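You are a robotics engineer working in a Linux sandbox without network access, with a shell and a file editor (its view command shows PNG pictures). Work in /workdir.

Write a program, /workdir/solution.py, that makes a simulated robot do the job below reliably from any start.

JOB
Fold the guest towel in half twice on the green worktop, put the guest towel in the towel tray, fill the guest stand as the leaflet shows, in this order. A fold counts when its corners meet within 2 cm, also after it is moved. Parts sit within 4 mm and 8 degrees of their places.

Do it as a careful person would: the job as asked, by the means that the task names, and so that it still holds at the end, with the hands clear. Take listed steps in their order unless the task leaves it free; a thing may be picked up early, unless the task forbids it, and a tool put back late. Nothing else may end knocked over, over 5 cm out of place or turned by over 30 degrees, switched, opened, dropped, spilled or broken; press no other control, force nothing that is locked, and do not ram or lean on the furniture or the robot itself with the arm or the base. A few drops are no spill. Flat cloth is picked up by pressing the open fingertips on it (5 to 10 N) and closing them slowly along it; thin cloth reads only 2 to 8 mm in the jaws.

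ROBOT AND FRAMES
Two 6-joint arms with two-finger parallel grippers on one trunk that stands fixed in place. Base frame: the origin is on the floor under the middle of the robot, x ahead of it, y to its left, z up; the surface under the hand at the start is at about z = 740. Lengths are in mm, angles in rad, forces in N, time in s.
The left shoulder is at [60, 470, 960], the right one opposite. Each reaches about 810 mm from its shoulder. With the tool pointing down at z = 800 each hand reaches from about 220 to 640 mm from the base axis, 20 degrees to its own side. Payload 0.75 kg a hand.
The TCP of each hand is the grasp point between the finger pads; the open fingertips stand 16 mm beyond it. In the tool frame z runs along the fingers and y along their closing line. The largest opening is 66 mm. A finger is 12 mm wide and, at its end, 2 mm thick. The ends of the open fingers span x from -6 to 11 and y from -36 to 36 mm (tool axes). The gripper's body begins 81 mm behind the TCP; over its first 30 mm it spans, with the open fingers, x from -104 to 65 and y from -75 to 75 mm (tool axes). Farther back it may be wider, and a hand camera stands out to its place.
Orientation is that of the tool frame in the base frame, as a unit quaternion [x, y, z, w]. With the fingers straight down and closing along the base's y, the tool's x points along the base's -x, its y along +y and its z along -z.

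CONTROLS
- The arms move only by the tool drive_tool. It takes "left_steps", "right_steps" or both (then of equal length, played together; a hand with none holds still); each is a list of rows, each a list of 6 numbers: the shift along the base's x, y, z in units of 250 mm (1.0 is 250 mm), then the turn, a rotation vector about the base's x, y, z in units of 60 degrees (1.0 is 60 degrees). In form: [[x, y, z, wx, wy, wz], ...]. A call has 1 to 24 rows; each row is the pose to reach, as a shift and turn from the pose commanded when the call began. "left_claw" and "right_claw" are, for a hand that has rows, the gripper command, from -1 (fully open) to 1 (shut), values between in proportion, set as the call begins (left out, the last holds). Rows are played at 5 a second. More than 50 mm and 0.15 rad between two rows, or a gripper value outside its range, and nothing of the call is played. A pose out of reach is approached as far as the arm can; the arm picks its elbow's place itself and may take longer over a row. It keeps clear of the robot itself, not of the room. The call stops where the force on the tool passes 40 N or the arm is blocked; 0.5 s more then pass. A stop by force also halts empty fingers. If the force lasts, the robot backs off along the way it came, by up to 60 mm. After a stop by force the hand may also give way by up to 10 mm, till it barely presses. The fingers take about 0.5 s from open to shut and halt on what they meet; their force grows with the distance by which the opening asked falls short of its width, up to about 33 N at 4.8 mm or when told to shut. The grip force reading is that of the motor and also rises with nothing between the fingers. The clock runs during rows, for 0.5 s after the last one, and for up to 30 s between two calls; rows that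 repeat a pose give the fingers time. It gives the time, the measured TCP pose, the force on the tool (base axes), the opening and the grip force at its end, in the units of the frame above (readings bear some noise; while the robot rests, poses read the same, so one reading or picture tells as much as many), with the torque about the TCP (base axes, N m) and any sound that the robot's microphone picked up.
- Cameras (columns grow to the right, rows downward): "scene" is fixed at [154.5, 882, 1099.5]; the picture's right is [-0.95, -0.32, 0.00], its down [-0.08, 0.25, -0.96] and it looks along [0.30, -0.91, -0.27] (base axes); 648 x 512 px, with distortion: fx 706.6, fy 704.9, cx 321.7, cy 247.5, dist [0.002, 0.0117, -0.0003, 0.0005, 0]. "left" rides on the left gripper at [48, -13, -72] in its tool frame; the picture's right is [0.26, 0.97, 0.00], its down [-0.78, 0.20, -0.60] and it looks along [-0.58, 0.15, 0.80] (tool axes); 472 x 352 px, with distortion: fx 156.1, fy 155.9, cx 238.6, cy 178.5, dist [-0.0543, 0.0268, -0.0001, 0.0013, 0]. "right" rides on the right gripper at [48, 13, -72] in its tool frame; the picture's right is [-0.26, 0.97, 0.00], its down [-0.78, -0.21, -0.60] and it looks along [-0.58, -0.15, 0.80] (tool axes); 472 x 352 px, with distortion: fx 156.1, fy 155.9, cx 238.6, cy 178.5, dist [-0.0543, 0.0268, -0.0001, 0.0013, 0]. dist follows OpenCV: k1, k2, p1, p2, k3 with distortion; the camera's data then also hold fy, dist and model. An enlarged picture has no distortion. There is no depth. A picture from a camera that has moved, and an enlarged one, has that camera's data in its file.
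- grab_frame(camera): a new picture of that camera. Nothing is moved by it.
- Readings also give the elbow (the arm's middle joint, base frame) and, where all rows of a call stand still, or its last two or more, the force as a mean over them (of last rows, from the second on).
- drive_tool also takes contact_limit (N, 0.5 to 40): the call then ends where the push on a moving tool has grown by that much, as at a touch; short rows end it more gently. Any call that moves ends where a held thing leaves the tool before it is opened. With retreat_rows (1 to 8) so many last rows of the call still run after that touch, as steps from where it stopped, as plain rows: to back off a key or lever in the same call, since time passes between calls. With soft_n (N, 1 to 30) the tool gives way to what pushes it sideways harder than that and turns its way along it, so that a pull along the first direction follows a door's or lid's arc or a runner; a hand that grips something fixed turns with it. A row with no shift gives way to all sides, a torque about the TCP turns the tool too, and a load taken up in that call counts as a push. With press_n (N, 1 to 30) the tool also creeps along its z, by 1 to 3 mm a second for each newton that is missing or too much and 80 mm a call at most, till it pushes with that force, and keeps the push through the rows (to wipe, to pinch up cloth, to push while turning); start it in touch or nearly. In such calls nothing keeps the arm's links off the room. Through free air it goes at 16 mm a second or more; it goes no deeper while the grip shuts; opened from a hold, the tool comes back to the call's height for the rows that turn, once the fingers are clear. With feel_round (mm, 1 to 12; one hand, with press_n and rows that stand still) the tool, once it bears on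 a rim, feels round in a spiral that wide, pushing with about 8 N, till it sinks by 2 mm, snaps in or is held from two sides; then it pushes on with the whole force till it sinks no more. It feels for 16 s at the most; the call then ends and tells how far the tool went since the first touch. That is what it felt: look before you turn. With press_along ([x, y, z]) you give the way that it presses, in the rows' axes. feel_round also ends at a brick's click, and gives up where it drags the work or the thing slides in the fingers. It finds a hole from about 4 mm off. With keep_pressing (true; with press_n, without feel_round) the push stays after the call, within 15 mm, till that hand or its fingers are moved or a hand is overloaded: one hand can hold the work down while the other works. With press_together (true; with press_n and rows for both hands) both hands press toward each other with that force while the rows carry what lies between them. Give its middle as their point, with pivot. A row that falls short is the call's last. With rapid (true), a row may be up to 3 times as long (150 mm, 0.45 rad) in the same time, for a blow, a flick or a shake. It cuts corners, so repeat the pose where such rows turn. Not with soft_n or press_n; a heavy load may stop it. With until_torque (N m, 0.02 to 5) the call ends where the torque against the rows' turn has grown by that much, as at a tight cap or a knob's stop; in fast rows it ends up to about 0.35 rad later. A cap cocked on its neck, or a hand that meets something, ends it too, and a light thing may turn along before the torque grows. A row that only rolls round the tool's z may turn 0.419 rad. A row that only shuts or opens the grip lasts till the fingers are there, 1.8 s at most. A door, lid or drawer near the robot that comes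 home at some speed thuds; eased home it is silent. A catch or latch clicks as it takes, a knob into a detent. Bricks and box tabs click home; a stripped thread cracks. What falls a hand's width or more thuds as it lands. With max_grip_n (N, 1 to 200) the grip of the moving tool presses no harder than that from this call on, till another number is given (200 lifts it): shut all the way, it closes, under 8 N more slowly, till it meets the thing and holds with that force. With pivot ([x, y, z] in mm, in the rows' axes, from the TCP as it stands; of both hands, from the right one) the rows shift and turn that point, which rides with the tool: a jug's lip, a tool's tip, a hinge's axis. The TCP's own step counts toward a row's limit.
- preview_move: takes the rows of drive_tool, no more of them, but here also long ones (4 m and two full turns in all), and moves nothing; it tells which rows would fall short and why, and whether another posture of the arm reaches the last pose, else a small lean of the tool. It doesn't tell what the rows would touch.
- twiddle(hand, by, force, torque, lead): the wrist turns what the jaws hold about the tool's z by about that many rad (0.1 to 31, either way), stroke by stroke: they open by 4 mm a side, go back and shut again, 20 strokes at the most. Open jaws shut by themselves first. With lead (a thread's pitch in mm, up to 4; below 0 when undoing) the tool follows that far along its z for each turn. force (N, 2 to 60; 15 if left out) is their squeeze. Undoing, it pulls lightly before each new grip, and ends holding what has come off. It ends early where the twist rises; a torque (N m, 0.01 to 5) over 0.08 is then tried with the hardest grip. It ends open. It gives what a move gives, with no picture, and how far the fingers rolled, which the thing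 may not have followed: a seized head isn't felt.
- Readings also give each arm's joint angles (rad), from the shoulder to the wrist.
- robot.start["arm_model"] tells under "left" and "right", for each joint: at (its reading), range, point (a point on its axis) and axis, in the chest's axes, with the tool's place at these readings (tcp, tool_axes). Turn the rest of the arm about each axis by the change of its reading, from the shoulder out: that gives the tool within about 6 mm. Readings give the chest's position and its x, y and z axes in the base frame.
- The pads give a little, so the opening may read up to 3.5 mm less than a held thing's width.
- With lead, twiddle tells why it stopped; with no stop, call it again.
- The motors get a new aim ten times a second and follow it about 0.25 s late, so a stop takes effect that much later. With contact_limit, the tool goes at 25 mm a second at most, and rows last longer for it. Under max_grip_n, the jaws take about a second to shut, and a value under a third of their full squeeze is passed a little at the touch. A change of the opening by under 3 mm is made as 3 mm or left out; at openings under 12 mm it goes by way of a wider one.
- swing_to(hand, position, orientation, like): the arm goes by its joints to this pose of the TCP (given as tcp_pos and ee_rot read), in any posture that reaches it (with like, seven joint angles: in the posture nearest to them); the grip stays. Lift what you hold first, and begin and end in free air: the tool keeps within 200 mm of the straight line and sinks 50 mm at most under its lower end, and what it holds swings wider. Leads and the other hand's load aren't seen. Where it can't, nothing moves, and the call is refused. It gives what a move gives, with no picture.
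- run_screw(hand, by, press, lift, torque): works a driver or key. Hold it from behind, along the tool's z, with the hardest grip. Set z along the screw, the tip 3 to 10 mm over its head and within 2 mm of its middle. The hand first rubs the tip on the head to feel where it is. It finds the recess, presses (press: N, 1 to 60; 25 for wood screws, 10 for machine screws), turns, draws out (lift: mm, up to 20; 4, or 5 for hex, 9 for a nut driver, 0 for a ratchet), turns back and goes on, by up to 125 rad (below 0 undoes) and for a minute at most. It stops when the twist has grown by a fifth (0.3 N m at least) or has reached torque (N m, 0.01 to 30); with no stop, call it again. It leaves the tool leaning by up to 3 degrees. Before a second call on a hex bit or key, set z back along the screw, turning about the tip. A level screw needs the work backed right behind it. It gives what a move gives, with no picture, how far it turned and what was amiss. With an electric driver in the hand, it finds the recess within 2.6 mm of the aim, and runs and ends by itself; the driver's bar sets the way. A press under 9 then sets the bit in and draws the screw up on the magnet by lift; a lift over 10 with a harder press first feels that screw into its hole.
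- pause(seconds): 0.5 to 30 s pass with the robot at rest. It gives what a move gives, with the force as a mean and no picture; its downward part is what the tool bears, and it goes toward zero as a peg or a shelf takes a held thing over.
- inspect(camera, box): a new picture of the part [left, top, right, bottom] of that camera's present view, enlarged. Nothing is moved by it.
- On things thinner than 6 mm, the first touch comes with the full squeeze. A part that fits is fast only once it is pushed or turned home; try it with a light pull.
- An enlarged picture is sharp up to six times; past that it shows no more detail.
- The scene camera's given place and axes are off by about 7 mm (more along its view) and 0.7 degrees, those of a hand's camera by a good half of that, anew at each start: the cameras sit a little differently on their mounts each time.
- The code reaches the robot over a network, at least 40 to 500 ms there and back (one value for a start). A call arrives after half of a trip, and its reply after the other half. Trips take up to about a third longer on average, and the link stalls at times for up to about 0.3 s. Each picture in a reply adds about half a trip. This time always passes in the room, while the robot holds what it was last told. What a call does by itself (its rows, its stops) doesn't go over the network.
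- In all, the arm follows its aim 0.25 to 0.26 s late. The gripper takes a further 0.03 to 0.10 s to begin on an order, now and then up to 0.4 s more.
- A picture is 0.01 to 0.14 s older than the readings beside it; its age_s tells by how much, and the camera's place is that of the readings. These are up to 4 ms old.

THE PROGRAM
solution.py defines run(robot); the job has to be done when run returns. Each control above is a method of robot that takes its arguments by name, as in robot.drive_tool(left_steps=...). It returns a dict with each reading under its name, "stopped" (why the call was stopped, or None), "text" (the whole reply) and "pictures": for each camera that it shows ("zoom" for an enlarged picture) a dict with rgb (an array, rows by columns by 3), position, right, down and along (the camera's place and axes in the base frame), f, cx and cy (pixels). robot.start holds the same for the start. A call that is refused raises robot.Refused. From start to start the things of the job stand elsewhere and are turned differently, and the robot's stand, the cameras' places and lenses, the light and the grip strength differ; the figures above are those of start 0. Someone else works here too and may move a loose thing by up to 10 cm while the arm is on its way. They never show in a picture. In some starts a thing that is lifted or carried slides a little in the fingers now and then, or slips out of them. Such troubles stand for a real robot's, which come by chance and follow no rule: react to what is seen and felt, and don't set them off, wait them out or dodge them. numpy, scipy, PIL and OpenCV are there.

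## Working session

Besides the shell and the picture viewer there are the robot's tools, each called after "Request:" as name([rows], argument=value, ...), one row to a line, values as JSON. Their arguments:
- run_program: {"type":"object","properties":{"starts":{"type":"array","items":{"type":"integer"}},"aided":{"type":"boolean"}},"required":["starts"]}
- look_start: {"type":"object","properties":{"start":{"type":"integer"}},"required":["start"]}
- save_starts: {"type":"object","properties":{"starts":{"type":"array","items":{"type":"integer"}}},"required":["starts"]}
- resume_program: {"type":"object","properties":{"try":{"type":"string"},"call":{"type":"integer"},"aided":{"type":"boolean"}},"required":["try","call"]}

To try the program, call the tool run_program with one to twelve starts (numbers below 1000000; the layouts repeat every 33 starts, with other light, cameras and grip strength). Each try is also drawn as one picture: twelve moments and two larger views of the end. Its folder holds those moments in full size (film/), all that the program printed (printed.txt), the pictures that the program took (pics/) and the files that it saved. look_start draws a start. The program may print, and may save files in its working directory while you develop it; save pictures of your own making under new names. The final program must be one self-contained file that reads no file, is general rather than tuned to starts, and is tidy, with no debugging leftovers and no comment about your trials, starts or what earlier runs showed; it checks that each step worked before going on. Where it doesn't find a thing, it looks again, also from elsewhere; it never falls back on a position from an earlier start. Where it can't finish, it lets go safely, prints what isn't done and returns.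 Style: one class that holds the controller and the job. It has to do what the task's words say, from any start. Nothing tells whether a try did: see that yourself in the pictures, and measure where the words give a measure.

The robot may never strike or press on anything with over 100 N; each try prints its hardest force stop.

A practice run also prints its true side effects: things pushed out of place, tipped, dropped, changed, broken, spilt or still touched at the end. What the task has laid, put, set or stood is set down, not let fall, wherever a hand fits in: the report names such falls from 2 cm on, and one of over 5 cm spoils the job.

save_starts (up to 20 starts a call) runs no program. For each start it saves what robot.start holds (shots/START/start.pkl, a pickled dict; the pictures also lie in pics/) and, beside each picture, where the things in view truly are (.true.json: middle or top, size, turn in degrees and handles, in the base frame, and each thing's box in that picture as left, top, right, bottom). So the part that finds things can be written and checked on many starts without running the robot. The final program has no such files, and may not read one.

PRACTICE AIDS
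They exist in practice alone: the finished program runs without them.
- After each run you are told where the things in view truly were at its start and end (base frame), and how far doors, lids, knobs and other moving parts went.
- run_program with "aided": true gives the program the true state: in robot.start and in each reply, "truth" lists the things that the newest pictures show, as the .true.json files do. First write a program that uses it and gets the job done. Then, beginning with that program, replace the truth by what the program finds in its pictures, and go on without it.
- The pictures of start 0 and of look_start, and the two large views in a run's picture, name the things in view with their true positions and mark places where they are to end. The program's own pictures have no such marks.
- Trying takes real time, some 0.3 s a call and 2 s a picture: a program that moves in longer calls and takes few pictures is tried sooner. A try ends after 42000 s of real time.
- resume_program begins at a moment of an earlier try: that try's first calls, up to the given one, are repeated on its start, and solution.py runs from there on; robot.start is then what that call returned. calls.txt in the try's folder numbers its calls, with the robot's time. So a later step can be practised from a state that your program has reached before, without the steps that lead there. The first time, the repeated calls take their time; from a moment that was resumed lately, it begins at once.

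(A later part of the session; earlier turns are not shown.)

```bash
cd /workdir; cat src/00_head.py; sed -n 1,330p src/50_parts.py
```

```text
"""Folds the guest towel twice, lays it in the tray and fills the guest stand."""
import re
from types import SimpleNamespace as Bag

import cv2
import numpy as np
from scipy import ndimage
from scipy.spatial.transform import Rotation

Trouble = RuntimeError         # a step that didn't work and may be tried again

HANDS = ("left", "right")
SIDES = {"left": 1, "right": -1}
OTHER = {"left": "right", "right": "left"}
UP = np.array([0.0, 0.0, 1.0])
TABLE = 740.0                  # height of the worktop
CLOTH = TABLE + 4.0            # height of the towel lying flat

# The towel, and how it is handled
LONG, SHORT = 400.0, 280.0
HALVED, QUARTERED = (201.0, 301.0), (204.0, 145.0)  # its outline from above, folded once and twice
TRAY_INSIDE = (101.0, 131.0)   # half the tray's inner size
TOWEL_TRIES = 10
INSET = 22.0                   # from a corner to where the fingers take a hem
OFF_CENTRE = 24.0              # from the folded towel's middle line toward its corners, where it is carried
HANGERS = {hand: np.array([385.0, 80.0 * side, 1385.0]) for hand, side in SIDES.items()}  # where it is let hang
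BENCH_GRIPS = [  # grips that the folds need: hand, place from the towel's middle, whether crosswise, roll and tilt
    ("left", (-95, 112), False, 0.1, 0.38), ("right", (-80, -118), False, 0.1, 0.38), ("left", (90, 115), True, 0.2, 0.38),
    ("right", (-75, 135), True, 0.2, 0.3), ("right", (-60, 142), True, 0.3, 0.2),
]

# The arm
JOINTS = [0, 1, 3, 4, 5, 6]    # the readings that belong to real joints
HAND_LENGTH = 200.0            # wrist to TCP
ARM_LENGTH = 606.0             # shoulder to wrist, stretched
ARM_REACH = 582.0              # the part of that which is used
TIP = 16.0                     # fingertips beyond the TCP
OPEN = 66.0
JOINT_PLAY = np.array([2.0, 19.0, 6.0, 2.2, 1.5, 1.5]) / 1000
TILTS = np.arange(0, 0.8, 0.11)  # leans with which a part may be held
STEEP = np.array([0.62, 0.7])  # leans with which a fallen part is taken, to be stood up
LEANING = (1.12, 2.0)          # angles by which a part has fallen that leans on something with its top or foot
ASIDE = (0, 1.2, 1.6, 1.9, 2.3, 2.7, 3.0, 3.3, 3.6, 3.9)  # how far from the aim a part is tried, one time after the other
PART_GRIP, FULL_GRIP = 22, 200
BEAM_FRONT, BEAM_TOP = 176.0, 872.0  # the robot's low crossbeam, with a margin

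# How far the readings may be from the truth. For an arm: joint offsets, sag of shoulder, elbow and wrist,
# shift and turn of the hand, shift of the base. For the scene camera: shift and turn.
ARM_DOUBT = np.r_[.012, .02, .03, .03, .05, .04, .015, .015, .03, 2.5, 1.5, 1.5, .007, .007, .007, 2, 2, 2]
SCENE_DOUBT = np.r_[6, 6, 6, .009, .009, .009]
CAMERA_SLOTS = {"left": np.arange(18), "right": np.arange(18, 36), "scene": np.arange(36, 42)}

# Colours, as stretches of (log red/green, log blue/green) measured from the worktop's green
COLOURS = {
    "green": ((-.04, -.04), (.01, .01)), "pale": ((.14, .17), (.18, -.01)), "lime": ((-.02, -.24), (-.1, -.5)),
    "teal": ((-.35, .14), (-1.1, .14)), "blue": ((-.05, .45), (-.55, .78)), "purple": ((.32, .45), (.6, .85)),
    "red": ((.75, .04), (1.4, -.08)), "orange": ((.56, -.1), (.85, -.6)), "wood": ((.36, -.28), (.55, -.85)),
    "yellow": ((.28, -.6), (.42, -1.8)),
}
LABEL = {name: i for i, name in enumerate([*COLOURS, "dark", "hidden"])}

# The view from above: its corner, its cells and their size
MAP_CORNER, MAP_SHAPE, CELL = np.array([90.0, -900.0]), (400, 840), 2.0
MAP_POINTS = np.indices(MAP_SHAPE).transpose(1, 2, 0) * CELL + MAP_CORNER

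# Where the left and the right hand look from: place, yaw and tilt
SURVEY = [
    (((410, 370, 980), 0.3, 0.45), ((370, -90, 990), 0.7, 0.35)),
    (((340, 90, 980), -0.7, 0.35), ((440, -400, 980), -0.2, 0.5)),
    (((320, 220, 970), -0.1, 0.0), ((320, -170, 970), 0.2, 0.0)),
]
FURTHER_LOOKS = [
    (((300, 520, 950), 0.3, 0.0), ((500, -130, 930), 0.9, 0.45)),
    (((500, 150, 930), -0.6, 0.4), ((300, -500, 960), -0.3, 0.0)),
    (((480, 430, 930), -0.5, 0.3), ((290, -30, 930), 0.4, 0.1)),
]


def unit(v):
    v = np.asarray(v, float)
    return v / (np.linalg.norm(v, axis=-1, keepdims=True) + 1e-12)


def length(v):
    return np.linalg.norm(v, axis=-1)


def turn(rotvec):
    return cv2.Rodrigues(np.asarray(rotvec, float))[0]


def rotvec(matrix):
    return Rotation.from_matrix(matrix).as_rotvec()


def heading(angle):
    return np.array([np.cos(angle), np.sin(angle), 0.0])


def bearing(v):
    return np.arctan2(v[1], v[0])


def wrap(angle, period=2 * np.pi):
    return (angle + period / 2) % period - period / 2


def at(xy, z):
    return np.array([xy[0], xy[1], z], float)


def tool_axes(yaw, tilt=0.0, toward=None):
    """Fingers down, camera facing `yaw`, then leaned by `tilt` toward a heading."""
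    toward = yaw if toward is None else toward
    return turn(heading(toward - np.pi / 2) * tilt) @ turn(UP * yaw) @ np.diag([-1.0, 1.0, -1.0])


def ring(z, radius, half=(0, 0), middle=(0, 0)):
    """A level circle, or with `half` a rectangle with rounded corners."""
    angles = (np.arange(32) + 0.5) * np.pi / 16
    spokes = np.c_[np.cos(angles), np.sin(angles)]
    return np.c_[middle + spokes * radius + np.sign(spokes) * half, np.full(32, float(z))]


def solid(low, high, radius, half=(0, 0), top_radius=None, rounding=0.0):
    """Points whose hull is an upright cylinder, cone or box, its lower and upper edges rounded."""
    steps = np.unique(np.array([(0.08, 0.62), (0.62, 0.08)]) * rounding, axis=0)
    return np.vstack([ring(low + rise, radius - inset, half) for rise, inset in steps]
                     + [ring(high - drop, (top_radius or radius) - inset, half) for drop, inset in steps[::-1]])


def project(view, points):
    seen = (points - view.pos) @ view.rot.T
    return seen[..., :2] / np.maximum(seen[..., 2:], 5.0) * view.focal + view.centre


def on_level(view, pixels, z):
    """Where the rays through these pixels meet the height z."""
    flat = (np.asarray(pixels, float) - view.centre) / view.focal
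    rays = np.concatenate([flat, np.ones_like(flat[..., :1])], -1) @ view.rot
    return view.pos + rays * (z - view.pos[2]) / np.minimum(rays[..., 2:], -1e-3)


def to_cells(points):
    return (np.asarray(points)[..., :2] - MAP_CORNER) / CELL


def from_cells(cells):
    return np.asarray(cells) * CELL + MAP_CORNER


def sample(image, pixels, smooth=False, outside=0):
    pixels = np.asarray(pixels, np.float32)
    return cv2.remap(image, pixels, None, cv2.INTER_LINEAR if smooth else cv2.INTER_NEAREST,
                     borderMode=cv2.BORDER_CONSTANT, borderValue=outside)


def paint(shape, outlines):
    """A mask of the convex hulls of these sets of (column, row) points."""
    mask = np.zeros(shape, np.uint8)
    for points in outlines:
        hull = cv2.convexHull(np.round(np.clip(points, -4000, 4000) * 8).astype(np.int32))
        cv2.fillConvexPoly(mask, hull, 1, shift=3)
    return mask > 0


def grow(mask, cells):
    return cv2.distanceTransform((~mask).astype(np.uint8), cv2.DIST_L2, 5) <= cells


def largest(mask):
    patches, _ = ndimage.label(mask)
    return mask & (patches == np.argmax(np.r_[0, np.bincount(patches.ravel())[1:]]))


def box_points(xs, ys, zs):
    return np.stack(np.meshgrid(xs, ys, zs), -1).reshape(-1, 3)


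FINGER_POINTS = 84


def hand_shape(opening):
    """Points on the fingers, the rail, the camera and the block opposite it, in the tool frame."""
    across, outside, depth = box_points((-1, 0, 1), (0, 1), np.arange(0, 80, 13.0)).T
    finger = np.c_[across * (6 + 0.36 * depth), opening / 2 + outside * (2.5 + 0.37 * depth), TIP - depth]
    return np.vstack([finger, finger * [1, -1, 1], box_points((-32, 0, 32), np.linspace(-76, 76, 9), -81),
                      box_points((-32, 32), (-76, 76), -111), box_points((42, 65), (-28, 0, 28), (-60, -85)),
                      box_points((-65, -90, -115), (-27, 0, 27), -92)])


def miniature(colour, x, *blends):
    return dict(colours=[colour], trim=["pale", "dark"], blends=list(blends), glossy=True,
                pieces=[solid(0, 58, 13, rounding=2.6), solid(55, 75, 10.1, rounding=1.4)],
                seat=("stand", x, 39.3, POCKET_FLOOR), pinch=(45, 14))


# The stand's pockets, in its own frame (x to the right, y to the back), and the things on the worktop. The parts
# are listed in the leaflet's order, each with its seat (on what, and where), its pinch (how high on the part
# and how far up the fingers) and its lead (how far to aim beyond a seat of which only the near rim shows).
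POCKET_FLOOR, STAND_TOP = 8.0, 22.0
POCKETS = [ring(20.4, 13.8, middle=(x, 39.3)) for x in (-78, -26, 26, 78)] + [
    ring(20.4, 25.1, middle=(-68, -27)), ring(20.4, 22.1, middle=(72, -27)), ring(20.4, 3, (14.4, 24.4), (4.3, -27))]
THINGS = {
    "stand": dict(colours=["wood"], pieces=[solid(0.4, STAND_TOP, 0.5, (103.1, 62.1))], pockets=POCKETS, turns=True,
                  load=["blue", "yellow", "red", "purple", "lime", "pale", "teal", "dark"]),
    "tray": dict(colours=["pale"], pieces=[solid(2.6, 25, 12, (90, 120), 15)], turns=True, load=["orange"]),
    "blue miniature": miniature("blue", -78, "teal"),
    "yellow miniature": miniature("yellow", -26, "wood"),
    "red miniature": miniature("red", 26, "orange"),
    "purple miniature": miniature("purple", 78, "red", "orange"),
    "soap": dict(colours=["lime"], pieces=[solid(0, 28, 4.6, (11.4, 21.4), rounding=4.6)], turns=True,
                 on_side=[solid(0, 32, 4.6, (9.4, 21.4), rounding=4.6)], seat=("stand", 4.3, -27, POCKET_FLOOR), pinch=(20, 6)),
    "tumbler": dict(colours=["pale", "dark"], pieces=[solid(0, 71.6, 23.1, top_radius=25.3)],
                    seat=("stand", -68, -27, POCKET_FLOOR), pinch=(56, 12), lead=0.6),
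    "cotton pot": dict(colours=["pale"], trim=["dark"], pieces=[solid(0.2, 41.7, 20.9, top_radius=21.3)],
                       seat=("stand", 72, -27, POCKET_FLOOR), pinch=(31, 9), lead=0.5),
    "tumbler cover": dict(colours=["teal"], pieces=[solid(0.3, 13.7, 28.1, top_radius=28.3)],
                          seat=("tumbler", 0, 0, 62.0), pinch=(9, 4.5), lead=1.3),
    "pot lid": dict(colours=["dark"], trim=["pale"], pieces=[solid(0, 13.7, 23.8)],
                    seat=("cotton pot", 0, 0, 32.0), pinch=(9, 4.5), lead=1.7),
}
PARTS = [name for name, form in THINGS.items() if "seat" in form]



    # ------------------------------------------------------------------ planning the parts' moves

    def place_now(self, thing):
        support = next(iter(self.held), None if thing.base == TABLE else "stand" if thing.upset else thing.seat[0])
        return Bag(pos=self.place_of(thing)[0], yaw=self.estimate[thing.slots[2]], on=support)

    def seat_of(self, thing):
        support = self.things[thing.seat[0]]
        pos, rot = self.place_of(support)
        if support.turns and rot[0, 1] < 0:
            rot = rot @ turn(UP * np.pi)
        return Bag(pos=pos + rot @ thing.seat[1:], yaw=bearing(rot[:, 0]), on=support.name)

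    def holding_pose(self, hand, thing, pos, yaw, tilt, taking=True):
        """The tool's pose on a part. To take one that lies flat, it leans round it as far as the arm needs."""
        sense = np.sign(np.sin(self.outward(hand, pos) - yaw))
        for roll in np.arange(0, 0.41, 0.1) if taking and thing.fall == np.pi / 2 else [0.0]:
            rot = turn(heading(yaw) * roll * sense) @ tool_axes(yaw, tilt)
            tcp = pos + UP * (thing.pinch[0] + 5 * roll) + (thing.pinch[1] - TIP) * rot[:, 2]
            if self.stretch(hand, tcp, rot) < ARM_REACH - 5:
                break
        return tcp, rot

    def grips(self, hand, thing, place, side, taking, tilts, seated=()):
        """For each tilt, the merit and the yaw of the best way to take the thing from this place, or to leave it there."""
        opening = min(2 * thing.size[side % 2] + (20 if taking else 10), OPEN)
        outward = self.outward(hand, place.pos)
        turns = np.arange(-1.8, 1.81, 0.2)
        if thing.turns:
            turns = wrap(place.yaw + np.pi / 2 * (side + np.array([-1] if thing.lying else [-1, 1])) - outward)
        poses = [[self.holding_pose(hand, thing, place.pos, outward + yaw, tilt, taking) for yaw in turns] for tilt in tilts]
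        pos, rot = (np.array([[pose[k] for pose in row] for row in poses]) for k in (0, 1))
        able = (np.abs(turns) < 2.2) & self.reaches(hand, pos, rot) & self.reaches(hand, pos + 70 * UP, rot)
        able &= np.abs(self.wrist_bend(hand, pos, rot) - 1.1) < 0.9
        merit = np.full(able.shape, -np.inf)
        if able.any():
            gap = self.hand_clearance(pos[able], rot[able], opening, (thing.name, place.on), seated)
            merit[able] = np.where(gap > 0, 12 * (1 - np.exp(-np.maximum(gap, 0) / 7)), gap - 20)
        end_on = (tilts < 0.2) * (thing.glossy and place.on is not None)
        merit -= 1.2 * np.abs(turns) ** 1.5 + 8 * np.abs(rot[..., 2, 1]) + (5 * np.abs(tilts - 0.35) + 12 * end_on)[:, None]
        return merit.max(1), outward + turns[merit.argmax(1)]

    def plan_move(self, thing, start, goal, seated=()):
        """The best way for one hand to take the thing from one place to another. A merit under -10 rules it out."""
        best, held = Bag(merit=-np.inf), self.held.get(start.on)
        tilts = np.array([held.tilt + held.slip[3]]) if held else TILTS
        for hand in [start.on] if held else HANDS:
            if max(length(place.pos - self.arms[hand].shoulder) for place in (start, goal)) > 760:
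                continue
            for side in [held.side] if held else (0, 2) if thing.lying else range(1 + thing.turns):
                width = 2 * thing.size[side % 2]
                leaving, end_yaws = taking, yaws = self.grips(hand, thing, goal, side, False, tilts, seated)
                if not held:
                    taking, yaws = self.grips(hand, thing, start, side, True, tilts, seated)
                unfelt = thing.upset and goal.on is not None  # a grip by its ends doesn't tell which side of the soap is up
                merit = np.minimum(taking, leaving) + 0.1 * (taking + leaving) - (2 + 16 * unfelt) * (side % 2)
                k = merit.argmax()
                if merit[k] > best.merit:
                    best = Bag(merit=merit[k], hand=hand, width=width, tilt=tilts[k], yaw=yaws[k], end_yaw=end_yaws[k],
                               side=side, start=start, goal=goal)
        return best

    def plan_righting(self, thing, start):
        """The best grip on a fallen part with the wrist toward its top, so that the hand can stand it up."""
        plans = []
        for hand in HANDS:
            for side, swing in [(1, np.pi / 2)] if thing.rolled else [(0, -thing.fall), (2, thing.fall)]:
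                width, tilts = 2 * thing.size[side % 2], (np.pi / 2 - STEEP) * np.sign(swing) - swing
                merits, yaws = self.grips(hand, thing, start, side, True, tilts)
                plans += [Bag(merit=merit, hand=hand, width=width, tilt=tilt, yaw=yaw, side=side, swing=swing,
                              start=start, goal=None)
                          for merit, yaw, tilt in zip(merits + 10 * (STEEP - 0.5), yaws, tilts)]
        return max(plans, key=lambda plan: plan.merit)

    def plan_detour(self, thing, allowed=None):
        """A move to a free spot, if it can be, one from which the thing gets to its seat in one more move."""
        def onward(spot):
            if thing.lying or thing.rolled:
                return max(self.plan_righting(thing, spot).merit, -30)
            earlier = PARTS[:PARTS.index(thing.name)]
            merit = self.plan_move(thing, spot, seat, earlier).merit
            if merit < -8 and self.plan_move(thing, spot, spot, earlier).merit < -3:
                return -np.inf
            return max(merit, -8 if allowed else -30)

        start, seat = self.place_now(thing), self.seat_of(thing)
        if seat.on != "stand":
            vessel = self.seat_of(self.things[seat.on])
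            seat.pos = vessel.pos + thing.seat[1:]
        spots = np.dstack([MAP_POINTS, np.full(MAP_SHAPE, TABLE + 8)])[::8, ::8]
        room = np.minimum(self.clearance(spots, [thing.name]), self.ground.margin[::8, ::8] + 15)
        room = np.minimum(room, ndimage.distance_transform_edt(~self.ground.towel[::8, ::8]) * 8 * CELL) - thing.size[1]
        near = {hand: length(spots[..., :2] - self.arms[hand].shoulder[:2]) for hand in HANDS}
        takers = [hand for hand in HANDS if length((start.pos - self.arms[hand].shoulder)[:2]) < 715]
        usable = (room > 22) & (self.ground.margin[::8, ::8] > 45) & (length(spots - start.pos) > 40)
        usable &= np.any([(near[hand] < 670) & (near[hand] > 210) for hand in takers], 0) & (length(spots[..., :2]) > 250)
        if allowed is not None:
            usable &= allowed(spots, thing)
        cost = (0.5 * np.abs(np.minimum(room, 75) - 42) + 0.01 * length(spots - start.pos) + 40 * (near["left"] > 660)
                + 0.15 * np.maximum(np.minimum(*near.values()) - 580, 0) + 0.6 * np.maximum(40 - room, 0)
                + 0.4 * np.maximum(300 - spots[..., 0], 0))
        cost[~usable] = np.inf
        best = Bag(merit=-np.inf, worth=-np.inf)
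        for _ in range(14):
            if not np.isfinite(cost.min()) or best.worth > 5 - 0.2 * cost.min():
                break
            index = np.unravel_index(cost.argmin(), cost.shape)
            for yaw in np.arange(0, 6.2, 0.7) if thing.lying else seat.yaw + np.array([0, -1, 1] if thing.turns else [0]):
                spot = Bag(pos=at(spots[index], TABLE), yaw=yaw, on=None)
                plan = self.plan_move(thing, start, spot)
                if plan.merit > -10:
                    plan.worth = min(plan.merit, onward(spot)) - 0.2 * cost.min()
                    best = max(best, plan, key=lambda option: option.worth)
            cost[length(spots - spots[index]) < 45] = np.inf
        return best

    # ------------------------------------------------------------------ moving the parts

    def find_again(self, hand, thing):
        """Looks at the thing from here, and from higher up if it has gone. Returns how far its top lay from its place."""
        def top():
            pos, rot = self.place_of(thing)
            return pos + rot @ thing.pieces[-1][-32:].mean(0)

        before, here = top(), self.pose(hand)
        view = self.look(hand, THINGS)
        if thing.name not in view.seen and (thing.pockets or not (thing.known and self.shows(view, thing))):
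            self.lose(thing)
            self.travel({hand: self.viewpoint(hand, before, 220)})
            self.look(hand, THINGS)
            if not (thing.pockets and thing.known):
                raise Trouble(f"the {thing.name} wasn't where it had been")
            self.travel({hand: here})
        return length(top() - before)

    def pick(self, thing, plan):
        hand, opening, loose = plan.hand, min(plan.width + 20, OPEN), plan.start.on is None or thing.upset

        def pose(lift):
            place = self.place_now(thing)
            yaw = plan.yaw + thing.turns * wrap(place.yaw - plan.start.yaw, np.pi)
            pos, rot = self.holding_pose(hand, thing, place.pos, yaw, plan.tilt)
            return pos + UP * lift, rot

        self.rest(*[other for other in HANDS if other != hand])
        self.travel({hand: pose(TABLE + 115 - thing.base - thing.pinch[0])}, grip={hand: opening}, max_grip_n=PART_GRIP)
        if loose and self.find_again(hand, thing) > 8:
            raise Trouble(f"the {thing.name} has been moved")
        above = thing.size[2] - thing.pinch[0] + thing.pinch[1] + 14
        self.follow({hand: [pose(above)]}, hold=2)
        if loose and self.find_again(hand, thing) > 6:
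            raise Trouble(f"the {thing.name} has been moved")
        self.settle({hand: pose(above - 4)}, 2.5, 2)
        self.follow({hand: [pose(4)]}, pace=12, hold=1)
        self.settle({hand: pose(0)}, 1.0, 3)
        self.stay([hand], 5, grip=0)
        if "on_side" in THINGS[thing.name] and not thing.rolled and -7.5 < self.width(hand) - 2 * thing.size[0] < -4:
            thing.rolled = True
            self.set_shape(thing, 0.0)
            raise Trouble(f"the {thing.name} lies on its side")
        if not -4.5 < self.width(hand) - plan.width < 3:
            raise Trouble(f"the fingers missed the {thing.name}")
        pos, rot = self.pose(hand)
        held = Bag(thing=thing, side=plan.side, tilt=np.arctan2(-rot[2, 0], -rot[2, 2]), yaw=np.pi / 2 * (1 - plan.side),
                   pinch=(self.place_of(thing)[0] + UP * thing.pinch[0] - pos) @ rot * [1, 0, 1], width=self.width(hand),
                   slip=np.zeros(5), misses=0)
        if plan.goal is None:
            held.tilt, held.side, held.misses = held.tilt + plan.swing, plan.side % 2, len(ASIDE)
            if thing.rolled:
                upright = self.held_pose(held, held.slip)[1][:, 2]
                held.pinch += (thing.size[2] / 2 - thing.pinch[0]) * rot[2] + (thing.pinch[0] - thing.size[0]) * upright
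            thing.rolled = False
            self.set_shape(thing, 0.0)
        held.pos, held.rot = self.held_pose(held, held.slip)
        self.held[hand] = held
        thing.known = thing.seated = False

    def carrying_pose(self, hand, place, yaw, lift):
        """The tool's pose that holds the part upright over a place, however it sits in the fingers."""
        held = self.held[hand]
        if held.thing.turns:
            yaw += wrap(place.yaw - held.yaw - yaw, np.pi)
        rot = tool_axes(yaw, held.tilt + held.slip[3])
        return place.pos + UP * lift - rot @ held.pos, rot

    def check_hold(self, plan):
        held = self.held[plan.hand]
        if abs(self.width(plan.hand) - held.width) > 8:
            raise Trouble(f"the {held.thing.name} slipped out")
        if abs(held.tilt + held.slip[3] - plan.tilt) > 0.1:
            raise Trouble(f"the {held.thing.name} has turned in the fingers")

    def put(self, thing, plan):
        hand, seating, beyond = plan.hand, plan.goal.on is not None, thing.pinch[0]

        def place():
            return self.seat_of(thing) if seating else plan.goal

        def pose(lift, aside=0.0):
            pos, rot = self.carrying_pose(hand, place(), plan.end_yaw, lift)
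            return pos + aside, rot

        def lift_now():
            pos, rot = self.pose(hand)
            return (pos + rot @ self.held[hand].pos - place().pos)[2]

        self.travel({hand: pose(TABLE + 108 - plan.goal.pos[2])}, pace=35)
        self.check_hold(plan)
        if seating and self.find_again(hand, self.things["stand"]) > 12:
            raise Trouble("the stand has been moved")
        if not seating:
            self.look(hand, THINGS)
            if self.clearance(plan.goal.pos + 8 * UP) < thing.size[1] + 10:
                raise Trouble("the spot is no longer free")
        rim = self.things[plan.goal.on].size[2] - thing.seat[3] if seating else 0
        for attempt in range(self.held[hand].misses if seating else 0, len(ASIDE)):
            aside = heading(plan.end_yaw) * thing.lead + heading(plan.end_yaw + 2.4 * attempt) * ASIDE[attempt]
            self.check_hold(plan)
            self.follow({hand: [pose(rim + 14)]}, pace=20, hold=2)
            self.look(hand)
            self.check_hold(plan)
            self.settle({hand: pose(rim + 6, aside)}, 1.5, 2, beyond)
            if seating:
                self.look(hand)
                self.check_hold(plan)
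                self.settle({hand: pose(rim + 3, aside)}, 0.6, 4, beyond)
            self.follow({hand: [self.nudged(hand, *pose(max(rim - 7, 1), aside), beyond)]}, pace=3, hold=1)
            if not seating or lift_now() < rim - 3:
                self.stay([hand], 5 if seating else 3, press_n=5 if seating else 2, press_along=[0, 0, -1])
            print("   sunk", lift_now().round(1))  # DEBUG
            if not seating or lift_now() < 0.37 * rim:
                return self.release(hand, place())
            self.held[hand].misses += 1
        raise Trouble(f"the {thing.name} doesn't go into its place")

    def release(self, hand, place):
        """Lets go, and looks whether the part sits where it should."""
        held = self.held.pop(hand)
        thing, (pos, rot) = held.thing, self.pose(hand)
        self.assume(thing, Bag(pos=at(pos + rot @ held.pos, place.pos[2]), yaw=bearing(rot @ held.rot[:, 0])), 2.0)
        thing.seated = place.on is not None
        thing.upset = thing.upset and not thing.seated and (thing.lying or held.side == 1)
        self.stay([hand], 3, grip=min(held.width + 12, OPEN))
        self.move(hand, pos + UP * 10, at(pos, TABLE + 125), rot=rot, pace=20, hold=2)
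        view = self.look(hand)
        if thing.seated and not self.sits(view, thing):
            self.follow({hand: [self.within_reach(hand, at(pos + 25 * rot[:, 0], TABLE + 160), rot)]}, hold=2)
            view = self.look(hand)
            if not self.sits(view, thing):
                self.unseat(view, thing)
                raise Trouble(f"the {thing.name} doesn't sit in its place")

    def sits(self, view, thing):
        seen_at = self.place_of(thing)[0]
        self.reseat()
        print("   put", thing.name in view.seen, (seen_at - self.place_of(thing)[0]).round(1))  # DEBUG
        there = thing.name in view.seen or thing.seat[0] == "stand" and self.shows(view, thing)
        return there and length(seen_at - self.place_of(thing)[0]) < 3.5

    def unseat(self, view, thing):
        """Notes that the part sits crooked on its place, or has gone from it."""
        seat = self.seat_of(thing)
        self.assume(thing, Bag(pos=seat.pos + 4 * UP, yaw=seat.yaw), 1.0)
        thing.seated = False
        if not self.shows(view, thing):
            self.lose(thing)

    def back_off(self):
        """Takes the hands up after a mishap, with the part if it is still held."""
        for hand in HANDS:
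            if hand in self.held and abs(self.width(hand) - self.held[hand].width) > 8:
                self.lose(self.held.pop(hand).thing)
            pos, rot = self.pose(hand)
            if hand not in self.held and self.width(hand) < OPEN - 4:
                self.stay([hand], 3, grip=min(self.width(hand) + 12, OPEN))
            if pos[2] < TABLE + 120:
                self.follow({hand: [self.steerable(hand, at(pos, TABLE + 140), rot)]}, pace=20)
        self.reseat()

    def bring(self, thing, done, choose):
        """Moves a part by the plans that `choose` gives until `done`, starting afresh after each mishap."""
        for _ in range(15):
            self.search(self.things["stand"])
            if not self.held:
                self.search(thing)
            fallen = thing.lying or thing.rolled
            if not (self.held or fallen or thing.upset and thing.base > TABLE) and done():
                return
            plan = self.plan_righting(thing, self.place_now(thing)) if fallen else choose()
            if fallen and (self.held or plan.merit < -5):
                plan = self.plan_detour(thing)
            if plan.merit < -10:
                raise Trouble(f"there is no way to move the {thing.name}")
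            print("PLAN", self.state["clock"], thing.name, plan.hand, round(plan.merit, 1), plan.tilt.round(2), plan.goal.on if plan.goal else "UP", thing.lying)  # DEBUG
            try:
                if not self.held:
                    self.pick(thing, plan)
                if plan.goal:
                    self.put(thing, plan)
                    thing.moves += 1
                    self.rest(*[hand for hand in HANDS if self.contorted(hand)])
            except Trouble as trouble:
                print("Trying again:", trouble)
                self.back_off()
        raise Trouble(f"the {thing.name} doesn't get to its place")

    def make_room(self, thing):
        """Sets aside the neighbours that leave the fingers no room round a part."""
        def gap(other):
            return length((self.place_of(other)[0] - middle)[:2])

        def plan(other):
            return self.plan_detour(other, lambda spots, _: length(spots - middle) > 150)

        self.search(thing)
        middle = self.place_of(thing)[0]
        for other in sorted(map(self.things.get, PARTS), key=gap):
            if gap(other) > 130 or self.plan_detour(thing).merit > -10:
                return
            if other.known and not other.seated and plan(other).merit > -10:
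                self.bring(other, lambda: gap(other) > 130, lambda: plan(other))

    def seat_part(self, thing):
        def choose():
            plan = self.plan_move(thing, self.place_now(thing), self.seat_of(thing))
            if any(held.misses == len(ASIDE) for held in self.held.values()):
                return self.plan_detour(thing)
            if plan.merit < (-10 if thing.moves or self.held else 0):
                detour = self.plan_detour(thing)
```

```bash
cd /workdir; sed -n 330,340p src/50_parts.py; cat src/20_vision.py
```

```text
                detour = self.plan_detour(thing)
                return detour if detour.worth > plan.merit - 3 else plan
            return plan

        if not thing.seated:
            thing.moves = 0
            self.make_room(thing)
            self.bring(thing, lambda: thing.seated, choose)

    # ------------------------------------------------------------------ pictures

    def picture(self, camera, box=None):
        if box is None:
            return self.develop(camera, self.call("grab_frame", camera=camera)["pictures"][camera])
        return self.develop(camera, self.call("inspect", camera=camera, box=[int(v) for v in box])["pictures"]["zoom"])

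    def develop(self, camera, picture):
        """A picture without distortion, its colours named, with what places its camera."""
        focal = np.array([picture["f"], picture.get("fy", picture["f"])])
        view = Bag(camera=camera, focal=focal, centre=np.array([picture["cx"], picture["cy"]]), jitter=np.zeros(6),
                   told_pos=np.array(picture["position"], float), seen=set(),
                   told_rot=turn(rotvec(np.array([picture[axis] for axis in ("right", "down", "along")]))))
        rgb = picture["rgb"].astype(np.float32)
        if "dist" in picture:
            matrix = np.array([[focal[0], 0, view.centre[0]], [0, focal[1], view.centre[1]], [0, 0, 1]])
            rgb = cv2.undistort(rgb, matrix, np.array(picture["dist"], float))
        light = np.log(cv2.GaussianBlur(rgb, (0, 0), 0.8) + 3)
        tone = np.dstack([light[..., 0] - light[..., 1], light[..., 2] - light[..., 1], light.mean(2)])
        green = self.worktop_green(view, tone)
        view.tone = tone - green
        view.labels = self.name_colours(view.tone)
        red, mid, blue = np.exp(light - np.r_[green[0], 0, green[1]] - green[2]).astype(np.float32).transpose(2, 0, 1)
        view.mix = np.dstack([red - mid, blue - mid, (red + mid + blue) / 3])
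        view.lever = np.zeros((6, len(self.estimate)))
        if camera in HANDS:
            view.joints = self.joints(camera)
            view.pivot, view.tool, jac = self.chain(camera, view.joints)
            view.told_pos += view.tool @ self.arms[camera].mount
            view.lever[:, CAMERA_SLOTS[camera]] = self.error_model(view.tool, jac)
        else:
            view.pivot = view.told_pos
            view.lever[:, CAMERA_SLOTS[camera]] = np.eye(6)
        return self.aim(view)

    def aim(self, view, estimate=None):
        error = view.lever @ (self.estimate if estimate is None else estimate) + view.jitter
        spin = turn(error[3:])
        view.rot, view.pos = view.told_rot @ spin.T, view.pivot + error[:3] + spin @ (view.told_pos - view.pivot)
        return view

    def worktop_green(self, view, tone):
        """The worktop's tone in this picture. At first it is the commonest one in front of the robot."""
        if view.camera not in self.green:
            told = Bag(pos=view.told_pos, rot=view.told_rot, focal=view.focal, centre=view.centre)
            grid = np.stack(np.meshgrid(np.arange(300, 620, 12.0), np.arange(-400, 400, 12.0), TABLE), -1)[:, :, 0]
            tones = sample(tone, project(told, grid)).reshape(-1, 3)
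            tones = tones[tones[:, 2] > 3.9]
            self.green[view.camera] = tones[(length(tones[:, None, :2] - tones[:, :2]) < 0.04).sum(1).argmax()]
        tones, green = tone[::3, ::3].reshape(-1, 3), self.green[view.camera]
        for reach in (0.7, 0.5, 0.5):
            alike = (np.abs(tones - green) < (0.05, 0.05, reach)).all(1)
            if alike.mean() > 0.04:
                green = np.median(tones[alike], 0)
        return green

    @staticmethod
    def name_colours(tone):
        hue = tone[..., :2]
        gaps = []
        for first, last in np.array(list(COLOURS.values()), np.float32):
            along = np.clip((hue - first) @ (last - first) / ((last - first) ** 2).sum(), 0, 1)
            gaps.append(((hue - first - along[..., None] * (last - first)) ** 2).sum(-1))
        labels = np.argmin(gaps, 0).astype(np.uint8)
        limit = np.select([labels == LABEL["pale"], labels == LABEL["green"]], [-0.42, -0.95], -1.5)
        dark = tone[..., 2] < limit
        labels[dark] = LABEL["dark"]
        patches, _ = ndimage.label(cv2.morphologyEx(dark.astype(np.uint8), cv2.MORPH_OPEN, np.ones((4, 4))))
        rim = np.unique(np.r_[patches[1], patches[-2], patches[:, 1], patches[:, -2]])
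        labels[grow(np.isin(patches, rim[rim > 0]), 1.5)] = LABEL["hidden"]
        return labels

    @staticmethod
    def from_above(view, z=TABLE):
        """The picture's colour labels on the map, as if all lay at height z."""
        ground = np.c_[view.rot[:, :2] * CELL, view.rot @ (at(MAP_CORNER, z) - view.pos)]
        seen = np.indices(MAP_SHAPE).transpose(1, 2, 0) @ ground[:, :2].T + ground[:, 2]
        pixels = seen[..., :2] / np.maximum(seen[..., 2:], 1e-3) * view.focal + view.centre
        return sample(view.labels, np.clip(pixels, -9, 9000), outside=LABEL["hidden"])

    def find_mount(self, hand, sightings):
        """Where the hand's camera really sits, from the fingertips' corners at several openings."""
        rays, offsets = [], []
        for view, opening in sightings:
            rot, pos = view.told_rot @ view.tool, (view.told_pos - view.pivot) @ view.tool
            told = Bag(rot=rot, pos=pos, focal=view.focal, centre=view.centre)
            rows, columns = np.nonzero(grow(view.labels == LABEL["hidden"], 3) & (view.tone[..., 2] < -0.75))
            pixels = np.c_[columns, rows]
            for side in (-1, 1):
                corner = np.array([6.0, side * (opening / 2 + 0.3), TIP])
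                outward = np.array([-0.6 * side, -0.8])
                near = pixels[length(pixels - project(told, corner)) < 0.11 * view.focal[0]]
                if len(near):
                    pixel = near[np.argmax(near @ outward)] + 0.5 * outward
                    ray = unit(np.r_[(pixel - view.centre) / view.focal, 1.0] @ rot)
                    rays.append(np.eye(3) - np.outer(ray, ray))
                    offsets.append(rays[-1] @ (corner - pos))
        shift, trust = np.zeros(3), np.ones(len(rays))
        for scale in (4, 2, 1, 0.7, 0.7):
            shift = np.linalg.solve(np.tensordot(trust, rays, 1) + 0.003 * np.eye(3), trust @ offsets)
            trust = 1 / (1 + (length(rays @ shift - offsets) / scale) ** 2) ** 2
        self.arms[hand].mount += shift
        for view, _ in sightings:
            view.told_pos += view.tool @ shift
        return trust.sum() > 0.55 * 2 * len(sightings)

    # ------------------------------------------------------------------ finding things

    @staticmethod
    def set_shape(thing, fall):
        """Takes the thing to stand upright, or to have fallen by this angle toward its own y."""
        form = THINGS[thing.name]
        thing.fall, thing.lying, thing.turns = fall, fall > 0, fall > 0 or "turns" in form
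        thing.pieces, thing.pinch = form["on_side" if thing.rolled else "pieces"], form.get("pinch")
        if thing.lying:
            pieces = [(piece - UP * thing.pinch[0]) @ turn([fall, 0, 0]) for piece in thing.pieces]
            height = -np.vstack(pieces)[:, 2].min()
            thing.pieces, thing.pinch = [piece + UP * height for piece in pieces], (height + 1, 6)
        thing.size = np.abs(np.vstack(thing.pieces)).max(0) + 0.4

    def place_of(self, thing, estimate=None):
        x, y, yaw = (self.estimate if estimate is None else estimate)[thing.slots]
        return np.array([x, y, thing.base]), turn(UP * yaw)

    def assume(self, thing, place, doubt):
        self.estimate[thing.slots] = *place.pos[:2], place.yaw
        self.spread[thing.slots], self.spread[:, thing.slots] = 0, 0
        self.spread[thing.slots, thing.slots] = np.square([doubt, doubt, doubt / 40])
        thing.base, thing.known = place.pos[2], True

    @staticmethod
    def lose(thing):
        """Notes that a thing has to be looked for, and that a part may have fallen over or onto the stand."""
        thing.known, thing.rolled, thing.base, thing.upset = False, False, TABLE, thing.name in PARTS

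    def reseat(self):
        """Takes the parts in the stand to be where the stand has them."""
        for thing in self.things.values():
            if thing.seated:
                self.assume(thing, self.seat_of(thing), 1.5)

    def shows(self, view, thing):
        """Whether the picture has the thing's colours where it is thought to be."""
        pos, rot = self.place_of(thing)
        labels = view.labels[paint(view.labels.shape, [project(view, pos + piece @ rot.T) for piece in thing.pieces])]
        own, alike = (np.isin(labels, [LABEL[name] for name in names]).sum()
                      for names in (thing.colours, thing.colours + thing.trim + thing.blends + thing.load))
        return min(own / 0.2, alike / 0.65) >= (labels != LABEL["hidden"]).sum() - 20

    def match(self, view, above, thing, guess, yaws):
        """Slides the thing's outline over the map near a guess. Returns its best score and place."""
        def worth(*values):
            table = np.full(len(LABEL), values[0], np.float32)
            for names, value in zip((thing.trim + thing.blends + thing.load, thing.colours, ["green"], ["hidden"]), values[1:]):
                table[[LABEL[name] for name in names]] = value
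            return table

        best, within, without = (-1.0, None), worth(-0.3, 0.5, 1, -1, 0), worth(0, -0.1, -1, 1, 0)
        if thing.upset and length(guess[:2] - self.place_of(self.things["stand"])[0][:2]) < 150:
            without[LABEL["wood"]] = 1
        for yaw in yaws:
            shadows = [to_cells(on_level(view, project(view, at(guess, thing.base) + piece @ turn(UP * yaw).T), TABLE))
                       for piece in thing.pieces]
            low = np.vstack(shadows).min(0).astype(int) - 6
            size = np.vstack(shadows).max(0).astype(int) + 7 - low
            if size.max() > 260:
                break
            inside = paint(size, [(shadow - low)[:, ::-1] for shadow in shadows])
            around = grow(inside, 5) & ~grow(inside, 1)
            slack = 8 + size.max() // 5
            window = sample(above, (np.indices(size + 2 * slack).T + low - slack)[..., ::-1], outside=LABEL["hidden"]).T
            scores = sum(cv2.matchTemplate(table[window], (mask * share / mask.sum()).astype(np.float32), cv2.TM_CCORR)
                         for table, mask, share in ((within, inside, 0.65), (without, around, 0.35)))
            cell = np.array(np.unravel_index(scores.argmax(), scores.shape))
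            if scores.max() > best[0]:
                shrink = 1 - (thing.base + thing.size[2] / 2 - TABLE) / (view.pos[2] - TABLE)
                best = (scores.max(), np.r_[guess[:2] + (cell - slack) * CELL * shrink, yaw])
        return best

    def spot(self, view, above, thing):
        """The best match of a thing among the patches of its colour."""
        mask = np.isin(above, [LABEL[name] for name in thing.colours]).astype(np.uint8)
        mask = cv2.morphologyEx(mask, cv2.MORPH_OPEN, np.ones((3, 3)))
        _, _, stats, middles = cv2.connectedComponentsWithStats(mask)
        points = np.vstack(thing.pieces)
        width, depth, height = np.ptp(points, axis=0)
        best = (-1.0, None)
        for area, middle in zip(stats[1:, 4] * CELL ** 2, from_cells(middles[1:, ::-1])):
            rise = (thing.base + height / 2 - TABLE) / (view.pos[2] - TABLE)
            slope = length(middle - view.pos[:2]) / (view.pos[2] - TABLE)
            expected = (width * depth + width * height * slope) / (1 - rise) ** 2
            if rise > 0.7 or slope > 3.5 or not 0.15 < area / expected < 2.5:
                continue
            guess = middle + (view.pos[:2] - middle) * rise
            found = self.match(view, above, thing, guess, np.arange(-np.pi, np.pi * thing.lying, 0.2) if thing.turns else [0.0])
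            if found[0] > 0.3:
                yaws = found[1][2] + np.arange(-0.12, 0.13, 0.04) if thing.turns else np.zeros(1)
                yaws = np.r_[yaws, yaws + np.pi] if thing.lying else yaws
                best = max(best, self.match(view, above, thing, found[1], yaws), key=lambda pair: pair[0])
        return best

    def spot_any_way(self, view, above, thing):
        """Spots a thing and, if it may have fallen, tells whether it stands, lies or leans, and at which height."""
        def possible(place, fall, base):
            points = at(place, TABLE + 8) + np.outer((25, 0, -40), heading(place[2] + np.pi / 2))
            top, middle, foot = self.clearance(points, PARTS + ["towel"])
            if base > TABLE:
                return middle < 0 < self.clearance(at(place, base + 4), [thing.name]) - 3
            return {0.0: middle > -5, np.pi / 2: min(top, foot) > -5, LEANING[0]: top < 3, LEANING[1]: foot < 3}[fall]

        if not thing.upset:
            return self.spot(view, above, thing)
        before, found = (thing.fall, thing.base), {}
        falls = (0.0, np.pi / 2, *LEANING) if thing.lying or thing.size[2] > 60 else (0.0,)
        for fall, thing.base in [(fall, TABLE) for fall in falls] + [(fall, TABLE + STAND_TOP) for fall in falls[:2]]:
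            self.set_shape(thing, fall)
            score, place = self.spot(view, above, thing)
            found[fall, thing.base] = (score, place) if score > 0 and possible(place, fall, thing.base) else (-1.0, None)
        best = max(found, key=lambda way: found[way][0])
        print("   either", len(self.robot.log), thing.name, fmt(before), fmt([pair[0] for pair in found.values()]), fmt(found[best][1]))  # DEBUG
        if found[best][0] <= max(found[before][0] + 0.05 * thing.known, 0.66):
            best = before
        self.set_shape(thing, best[0])
        thing.base, thing.known = best[1], thing.known and best == before
        return found[best]

    @staticmethod
    def edges(view, thing, pos, rot, reach, cover, lenience=0.0):
        """Searches across the thing's outline for its edges in the picture.

        Returns the outline's points in the thing's frame, their normals in the picture, the pixels of their
        edges, which of them are rims of pockets, and the share of the visible outline that was found.
        """
        pieces = thing.pieces
        if thing.seated and thing.seat[0] == "stand":
            pieces = [np.c_[piece[:, :2], np.maximum(piece[:, 2], STAND_TOP - POCKET_FLOOR)] for piece in pieces]
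        hulls = [project(view, pos + piece @ rot.T) for piece in pieces]
        points, normals, pocket = [], [], []
        for i, piece in enumerate(pieces + thing.pockets):
            pixels = project(view, pos + piece @ rot.T)
            order = cv2.convexHull(pixels.astype(np.float32), returnPoints=False)[:, 0]
            order = np.r_[order, order[0]]
            sides = np.diff(pixels[order], axis=0)
            way = np.r_[0, np.cumsum(length(sides) + 1e-9)]
            stops = np.linspace(0, way[-1], int(np.clip(way[-1] / 3, 12, 40 if i else 90)), endpoint=False)
            local = np.stack([np.interp(stops, way, column) for column in piece[order].T], 1)
            outward = unit(sides[np.searchsorted(way, stops, "right") - 1] @ [[0, -1], [1, 0]])
            if i < len(hulls) > 1:
                beside = project(view, pos + local @ rot.T) + outward
                clear = ~sample(paint(view.labels.shape, hulls[:i] + hulls[i + 1:]).astype(np.uint8), beside[None])[0]\
                    .astype(bool)
                local, outward = local[clear], outward[clear]
            points.append(local), normals.append(outward), pocket.append(np.full(len(local), i >= len(hulls)))
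        points, normals, pocket = np.vstack(points), np.vstack(normals), np.concatenate(pocket)
        pixels = project(view, pos + points @ rot.T)
        steps = np.arange(-reach - 3, reach + 3.1, 0.5)
        lines = pixels[:, None] + steps[:, None] * normals[:, None]
        mix, labels = sample(view.mix, lines, True), sample(view.labels, lines, outside=LABEL["hidden"])
        blocked = labels == LABEL["hidden"]
        if cover is not None:
            blocked |= sample(cover.astype(np.uint8), lines) > 0
        own = np.isin(labels, [LABEL[name] for name in thing.colours + thing.trim])
        alike = own | np.isin(labels, [LABEL[name] for name in thing.blends])
        change = (mix[:, 8:-4] - mix[:, 4:-8]) / (mix[..., 2].mean(1) + 0.05)[:, None, None]
        strength = np.where(pocket[:, None], 0.6 * change[..., 2], length(change * [1, 1, 0.35]))
        free = ~(blocked[:, :-12] | blocked[:, 6:-6] | blocked[:, 12:])
        peaks = (strength == ndimage.maximum_filter1d(strength, 3, axis=1)) & alike[:, 1:-11] & free
        peaks[:, [0, -1]] = False
        worth = strength * peaks * np.where(own[:, 11:-1] == pocket[:, None], 1, lenience)
        best = (worth * (1 - 0.5 * (steps[6:-6] / reach) ** 2)).argmax(1).clip(1, len(steps) - 14)
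        before, peak, after = (strength[np.arange(len(best)), best + k] for k in (-1, 0, 1))
        found = worth[np.arange(len(best)), best] > 0.045
        offset = steps[6:-6][best] + 0.25 * (after - before) / np.maximum(2 * peak - before - after, 1e-6)
        return Bag(points=points[found], normals=normals[found], pocket=pocket[found],
                   pixels=(pixels + offset[:, None] * normals)[found],
                   share=found.sum() / max(free[:, len(steps) // 2 - 6].sum(), 1))

    @staticmethod
    def edge_misses(view, edges, pos, rot):
        """How far the edges lie outside the outline in mm, and how that falls as its points shift."""
        points = pos + edges.points @ rot.T
        seen = (points - view.pos) @ view.rot.T
        scale = np.maximum(seen[:, 2], 5.0) / view.focal[0]
        misses = ((edges.pixels - project(view, points)) * edges.normals).sum(1) * scale
        slopes = np.c_[edges.normals, -(edges.normals * seen[:, :2]).sum(1) / np.maximum(seen[:, 2], 5.0)] @ view.rot
        return points, misses, slopes, np.hypot(0.35 * scale, 0.25)

    def study(self, view, search=()):
        """Fits the things' outlines in a picture, and so corrects their places and the camera's."""
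        self.reseat()
        above = self.from_above(self.aim(view))
        size = len(self.estimate)
        prior = np.r_[self.estimate, np.zeros(6)]
        spread = np.zeros((size + 6, size + 6))
        spread[:size, :size] = self.spread
        spread[size:, size:] = np.diag(np.square([.3, .3, .3, .001, .001, .001])) * (view.camera in HANDS or 0.01)
        if view.camera in HANDS:
            arm, joints = self.arms[view.camera], CAMERA_SLOTS[view.camera][:6]
            if arm.looked_from is not None:
                spread[joints, joints] += 0.003 ** 2 * min(length(view.joints - arm.looked_from), 1.5)
            arm.looked_from = view.joints
        spotted = self.spot_all(view, above, search)
        for name, place in spotted.items():
            thing = self.things[name]
            if not thing.known:
                prior[thing.slots] = place
                spread[thing.slots], spread[:, thing.slots] = 0, 0
                spread[thing.slots, thing.slots] = 50 ** 2, 50 ** 2, 0.3 ** 2
            elif thing.turns:
                place[2] = prior[thing.slots[2]] + wrap(place[2] - prior[thing.slots[2]], np.pi * (1 + thing.lying))
        things = [thing for thing in self.things.values() if thing.name in spotted or thing.known]
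        state, jumps = prior.copy(), {name: 20.0 for name in spotted}
        for stage, reach in enumerate((3.5, 3.0, 2.0, 1.5)):
            places = {thing.name: self.place_of(thing, state) for thing in things}
            if stage == 0:
                places.update({name: (at(p, self.things[name].base), turn(UP * p[2])) for name, p in spotted.items()})
            found = self.all_edges(view, [t for t in things if stage > 1 or t.name in spotted], places, reach)
            for k in range(6 if stage == 0 else 3):
                state, after = self.adjust(view, found, state, prior, spread, jumps, 0 if stage + k < 4 else 1)
        self.estimate, self.spread = state[:size], after[:size, :size]
        for name, edges in found.items():
            if edges.fit > 0.5:
                self.things[name].known = True
                view.seen.add(name)
        view.fitted = found  # DEBUG
        return view

    def spot_all(self, view, above, names):
        spotted = {}
        busy = [held.thing.name for held in self.held.values()]
        matches = {name: self.spot_any_way(view, above, self.things[name]) for name in names
                   if name not in busy and not self.things[name].seated}
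        for name, (score, place) in sorted(matches.items(), key=lambda item: -item[1][0]):
            thing = self.things[name]
            near = place is not None and length(place[:2] - self.estimate[thing.slots[:2]]) < (130 if thing.load else 45)
            near = near and thing.turns * abs(wrap(place[2] - self.estimate[thing.slots[2]], np.pi)) < 0.45
            needed = 0.5 if near else 0.75 if thing.known else 0.66
            if score > needed and all(length(place[:2] - other[:2]) > 22 for other in spotted.values()):
                spotted[name] = place
        return spotted

    def all_edges(self, view, things, places, reach):
        shadows = {name: [project(view, pos + piece @ rot.T) for piece in self.things[name].pieces]
                   for name, (pos, rot) in places.items() if (pos - view.pos) @ view.rot[2] > 60}
        found = {}
        for thing in things:
            if thing.name in shadows:
                pos, rot = places[thing.name]
                cover = paint(view.labels.shape, [shadow for name in shadows for shadow in shadows[name]
                                                  if name not in (thing.name, "stand", "tray")])
                pixel = view.focal[0] / length(pos - view.pos)
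                edges = self.edges(view, thing, pos, rot, np.ceil(reach * np.clip(1.6 * pixel, 1, 3)), cover)
                if len(edges.points) >= 8 and edges.share > 0.4:
                    found[thing.name] = edges
        return found

    def adjust(self, view, found, state, prior, spread, jumps, strict):
        """One Gauss-Newton step. A thing that disagrees with the rest is taken to have been moved."""
        size = len(self.estimate)
        spread, lever = spread.copy(), np.c_[view.lever, np.eye(6)]
        information, pull = np.zeros_like(spread), np.zeros(size + 6)
        for name, edges in found.items():
            thing = self.things[name]
            pos, rot = self.place_of(thing, state)
            points, misses, slopes, noise = self.edge_misses(view, edges, pos, rot)
            rows = -np.c_[slopes, np.cross(points - view.pivot - lever[:3] @ state, slopes)] @ lever
            rows[:, thing.slots] = np.c_[slopes[:, :2], np.cross(points - pos, slopes)[:, 2] * thing.turns]
            swell = np.c_[edges.pocket, ~edges.pocket] * noise[:, None]
            weights = min(1.0, (60 if thing.pockets else 14) / len(misses)) / noise ** 2
            if strict:
                close = 1 / (1 + ((misses - np.median(misses)) / noise / 2) ** 2) ** 2
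                edges.fit = edges.share * (close > 0.25).mean()
                weights = weights * close
            weights = np.diag(weights) - (weights[:, None] * swell) @ np.linalg.solve(
                swell.T @ (weights[:, None] * swell) + np.eye(2) / 2, swell.T * weights)
            information += rows.T @ weights @ rows
            pull += rows.T @ weights @ (misses + rows @ (state - prior))
            spread[thing.slots, thing.slots] += jumps.setdefault(name, 2.0) ** 2 * np.array([1, 1, 4e-4])
        gain = np.linalg.inv(np.eye(size + 6) + information @ spread)
        force = gain @ pull
        for name in found:
            jumps[name] = max(0.3 * jumps[name] ** 2 * length(force[self.things[name].slots] * [1, 1, 0.02]), 0.05)
        state = prior + spread @ force
        view.jitter = state[size:]
        self.aim(view, state[:size])
        after = spread @ gain
        return state, (after + after.T) / 2

    @staticmethod
    def held_pose(held, slip):
        """The part's pose in the tool frame, once it has slipped forward, sideways and up, and turned on the pads."""
        rot = turn([0, held.tilt + slip[3], 0]) @ np.diag([-1.0, 1.0, -1.0]) @ turn(UP * held.yaw)
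        pinch = held.pinch + turn([0, held.tilt, 0]) @ (slip[:3] * [-1, 1, -1])
        return pinch - held.thing.pinch[0] * rot[:, 2], rot

    def fit_held(self, view, held):
        """Finds how the part sits between the fingers, and hides it in the picture."""
        def outline(slipped):
            foot, frame = self.held_pose(held, slipped)
            return grow(paint(view.labels.shape, [project(inner, foot + piece @ frame.T) for piece in held.thing.pieces]), 2)

        inner = Bag(**{**vars(view), "pos": (view.told_pos - view.pivot) @ view.tool, "rot": view.told_rot @ view.tool})
        fingers = hand_shape(self.width(view.camera))[:FINGER_POINTS].reshape(2, -1, 3)
        cover = paint(view.labels.shape, [project(inner, finger[finger[:, 2] > -40]) for finger in fingers])
        if held.thing.colours == ["dark"]:
            inner.labels = np.where(view.labels == LABEL["hidden"], LABEL["dark"], view.labels).astype(np.uint8)
        doubt, axes = np.array([0.8, 0.5, 2, 0.015, 0.25]), turn([0, held.tilt, 0]) * [-1, 1, -1]
        own, fits = outline(held.slip) & (view.labels == LABEL[held.thing.colours[0]]) & held.thing.glossy, []
        for slide, swing in box_points((0, -7, 7), (0, -0.2, 0.2, -0.45, 0.45), 0)[:, :2]:
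            slip = held.slip + [0, 0, slide, swing, 0]
            for reach in (7, 4, 2):
                edges = self.edges(inner, held.thing, *self.held_pose(held, slip), reach, cover, 0.6)
                for scale in (reach, reach / 2):
                    pos, rot = self.held_pose(held, slip)
                    points, misses, slopes, noise = self.edge_misses(inner, edges, pos, rot)
                    swings = np.cross(points - pos - held.thing.pinch[0] * rot[:, 2], slopes)[:, 1]
                    rows, misses = np.c_[slopes @ axes, swings, np.ones(len(misses))], misses - slip[4]
                    close = 1 / (1 + (misses / noise / scale) ** 2) ** 2
                    weighted = rows.T * close / noise ** 2 * min(1, 20 / max(len(misses), 1))
                    firmness = 1 / (doubt ** 2 + 0.25 * slip ** 2)
                    slip = slip + np.linalg.solve(weighted @ rows + np.diag(firmness), weighted @ misses - slip * firmness)
            jump = length((slip - held.slip)[:4] * [1, 1, 1, 40])
            left_out = (own & ~outline(slip)).sum() / max(own.sum(), 1)
            fits.append((edges.share * np.sqrt(close).sum() / max(len(close), 12) - 0.005 * jump - 2 * left_out, slip, jump))
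        score, slip, jump = max(fits, key=lambda fit: fit[0])
        held.debug = (slip, fits, 0, score)  # DEBUG
        if score > (0.58 if held.thing.glossy else min(0.25 + 0.025 * jump, 0.42)):
            held.slip = slip
            held.pos, held.rot = self.held_pose(held, slip)
        view.labels[outline(held.slip)] = LABEL["hidden"]

    def look(self, hand, search=()):
        view = self.picture(hand)
        if hand in self.held:
            self.fit_held(view, self.held[hand])
        return self.study(view, search)
```

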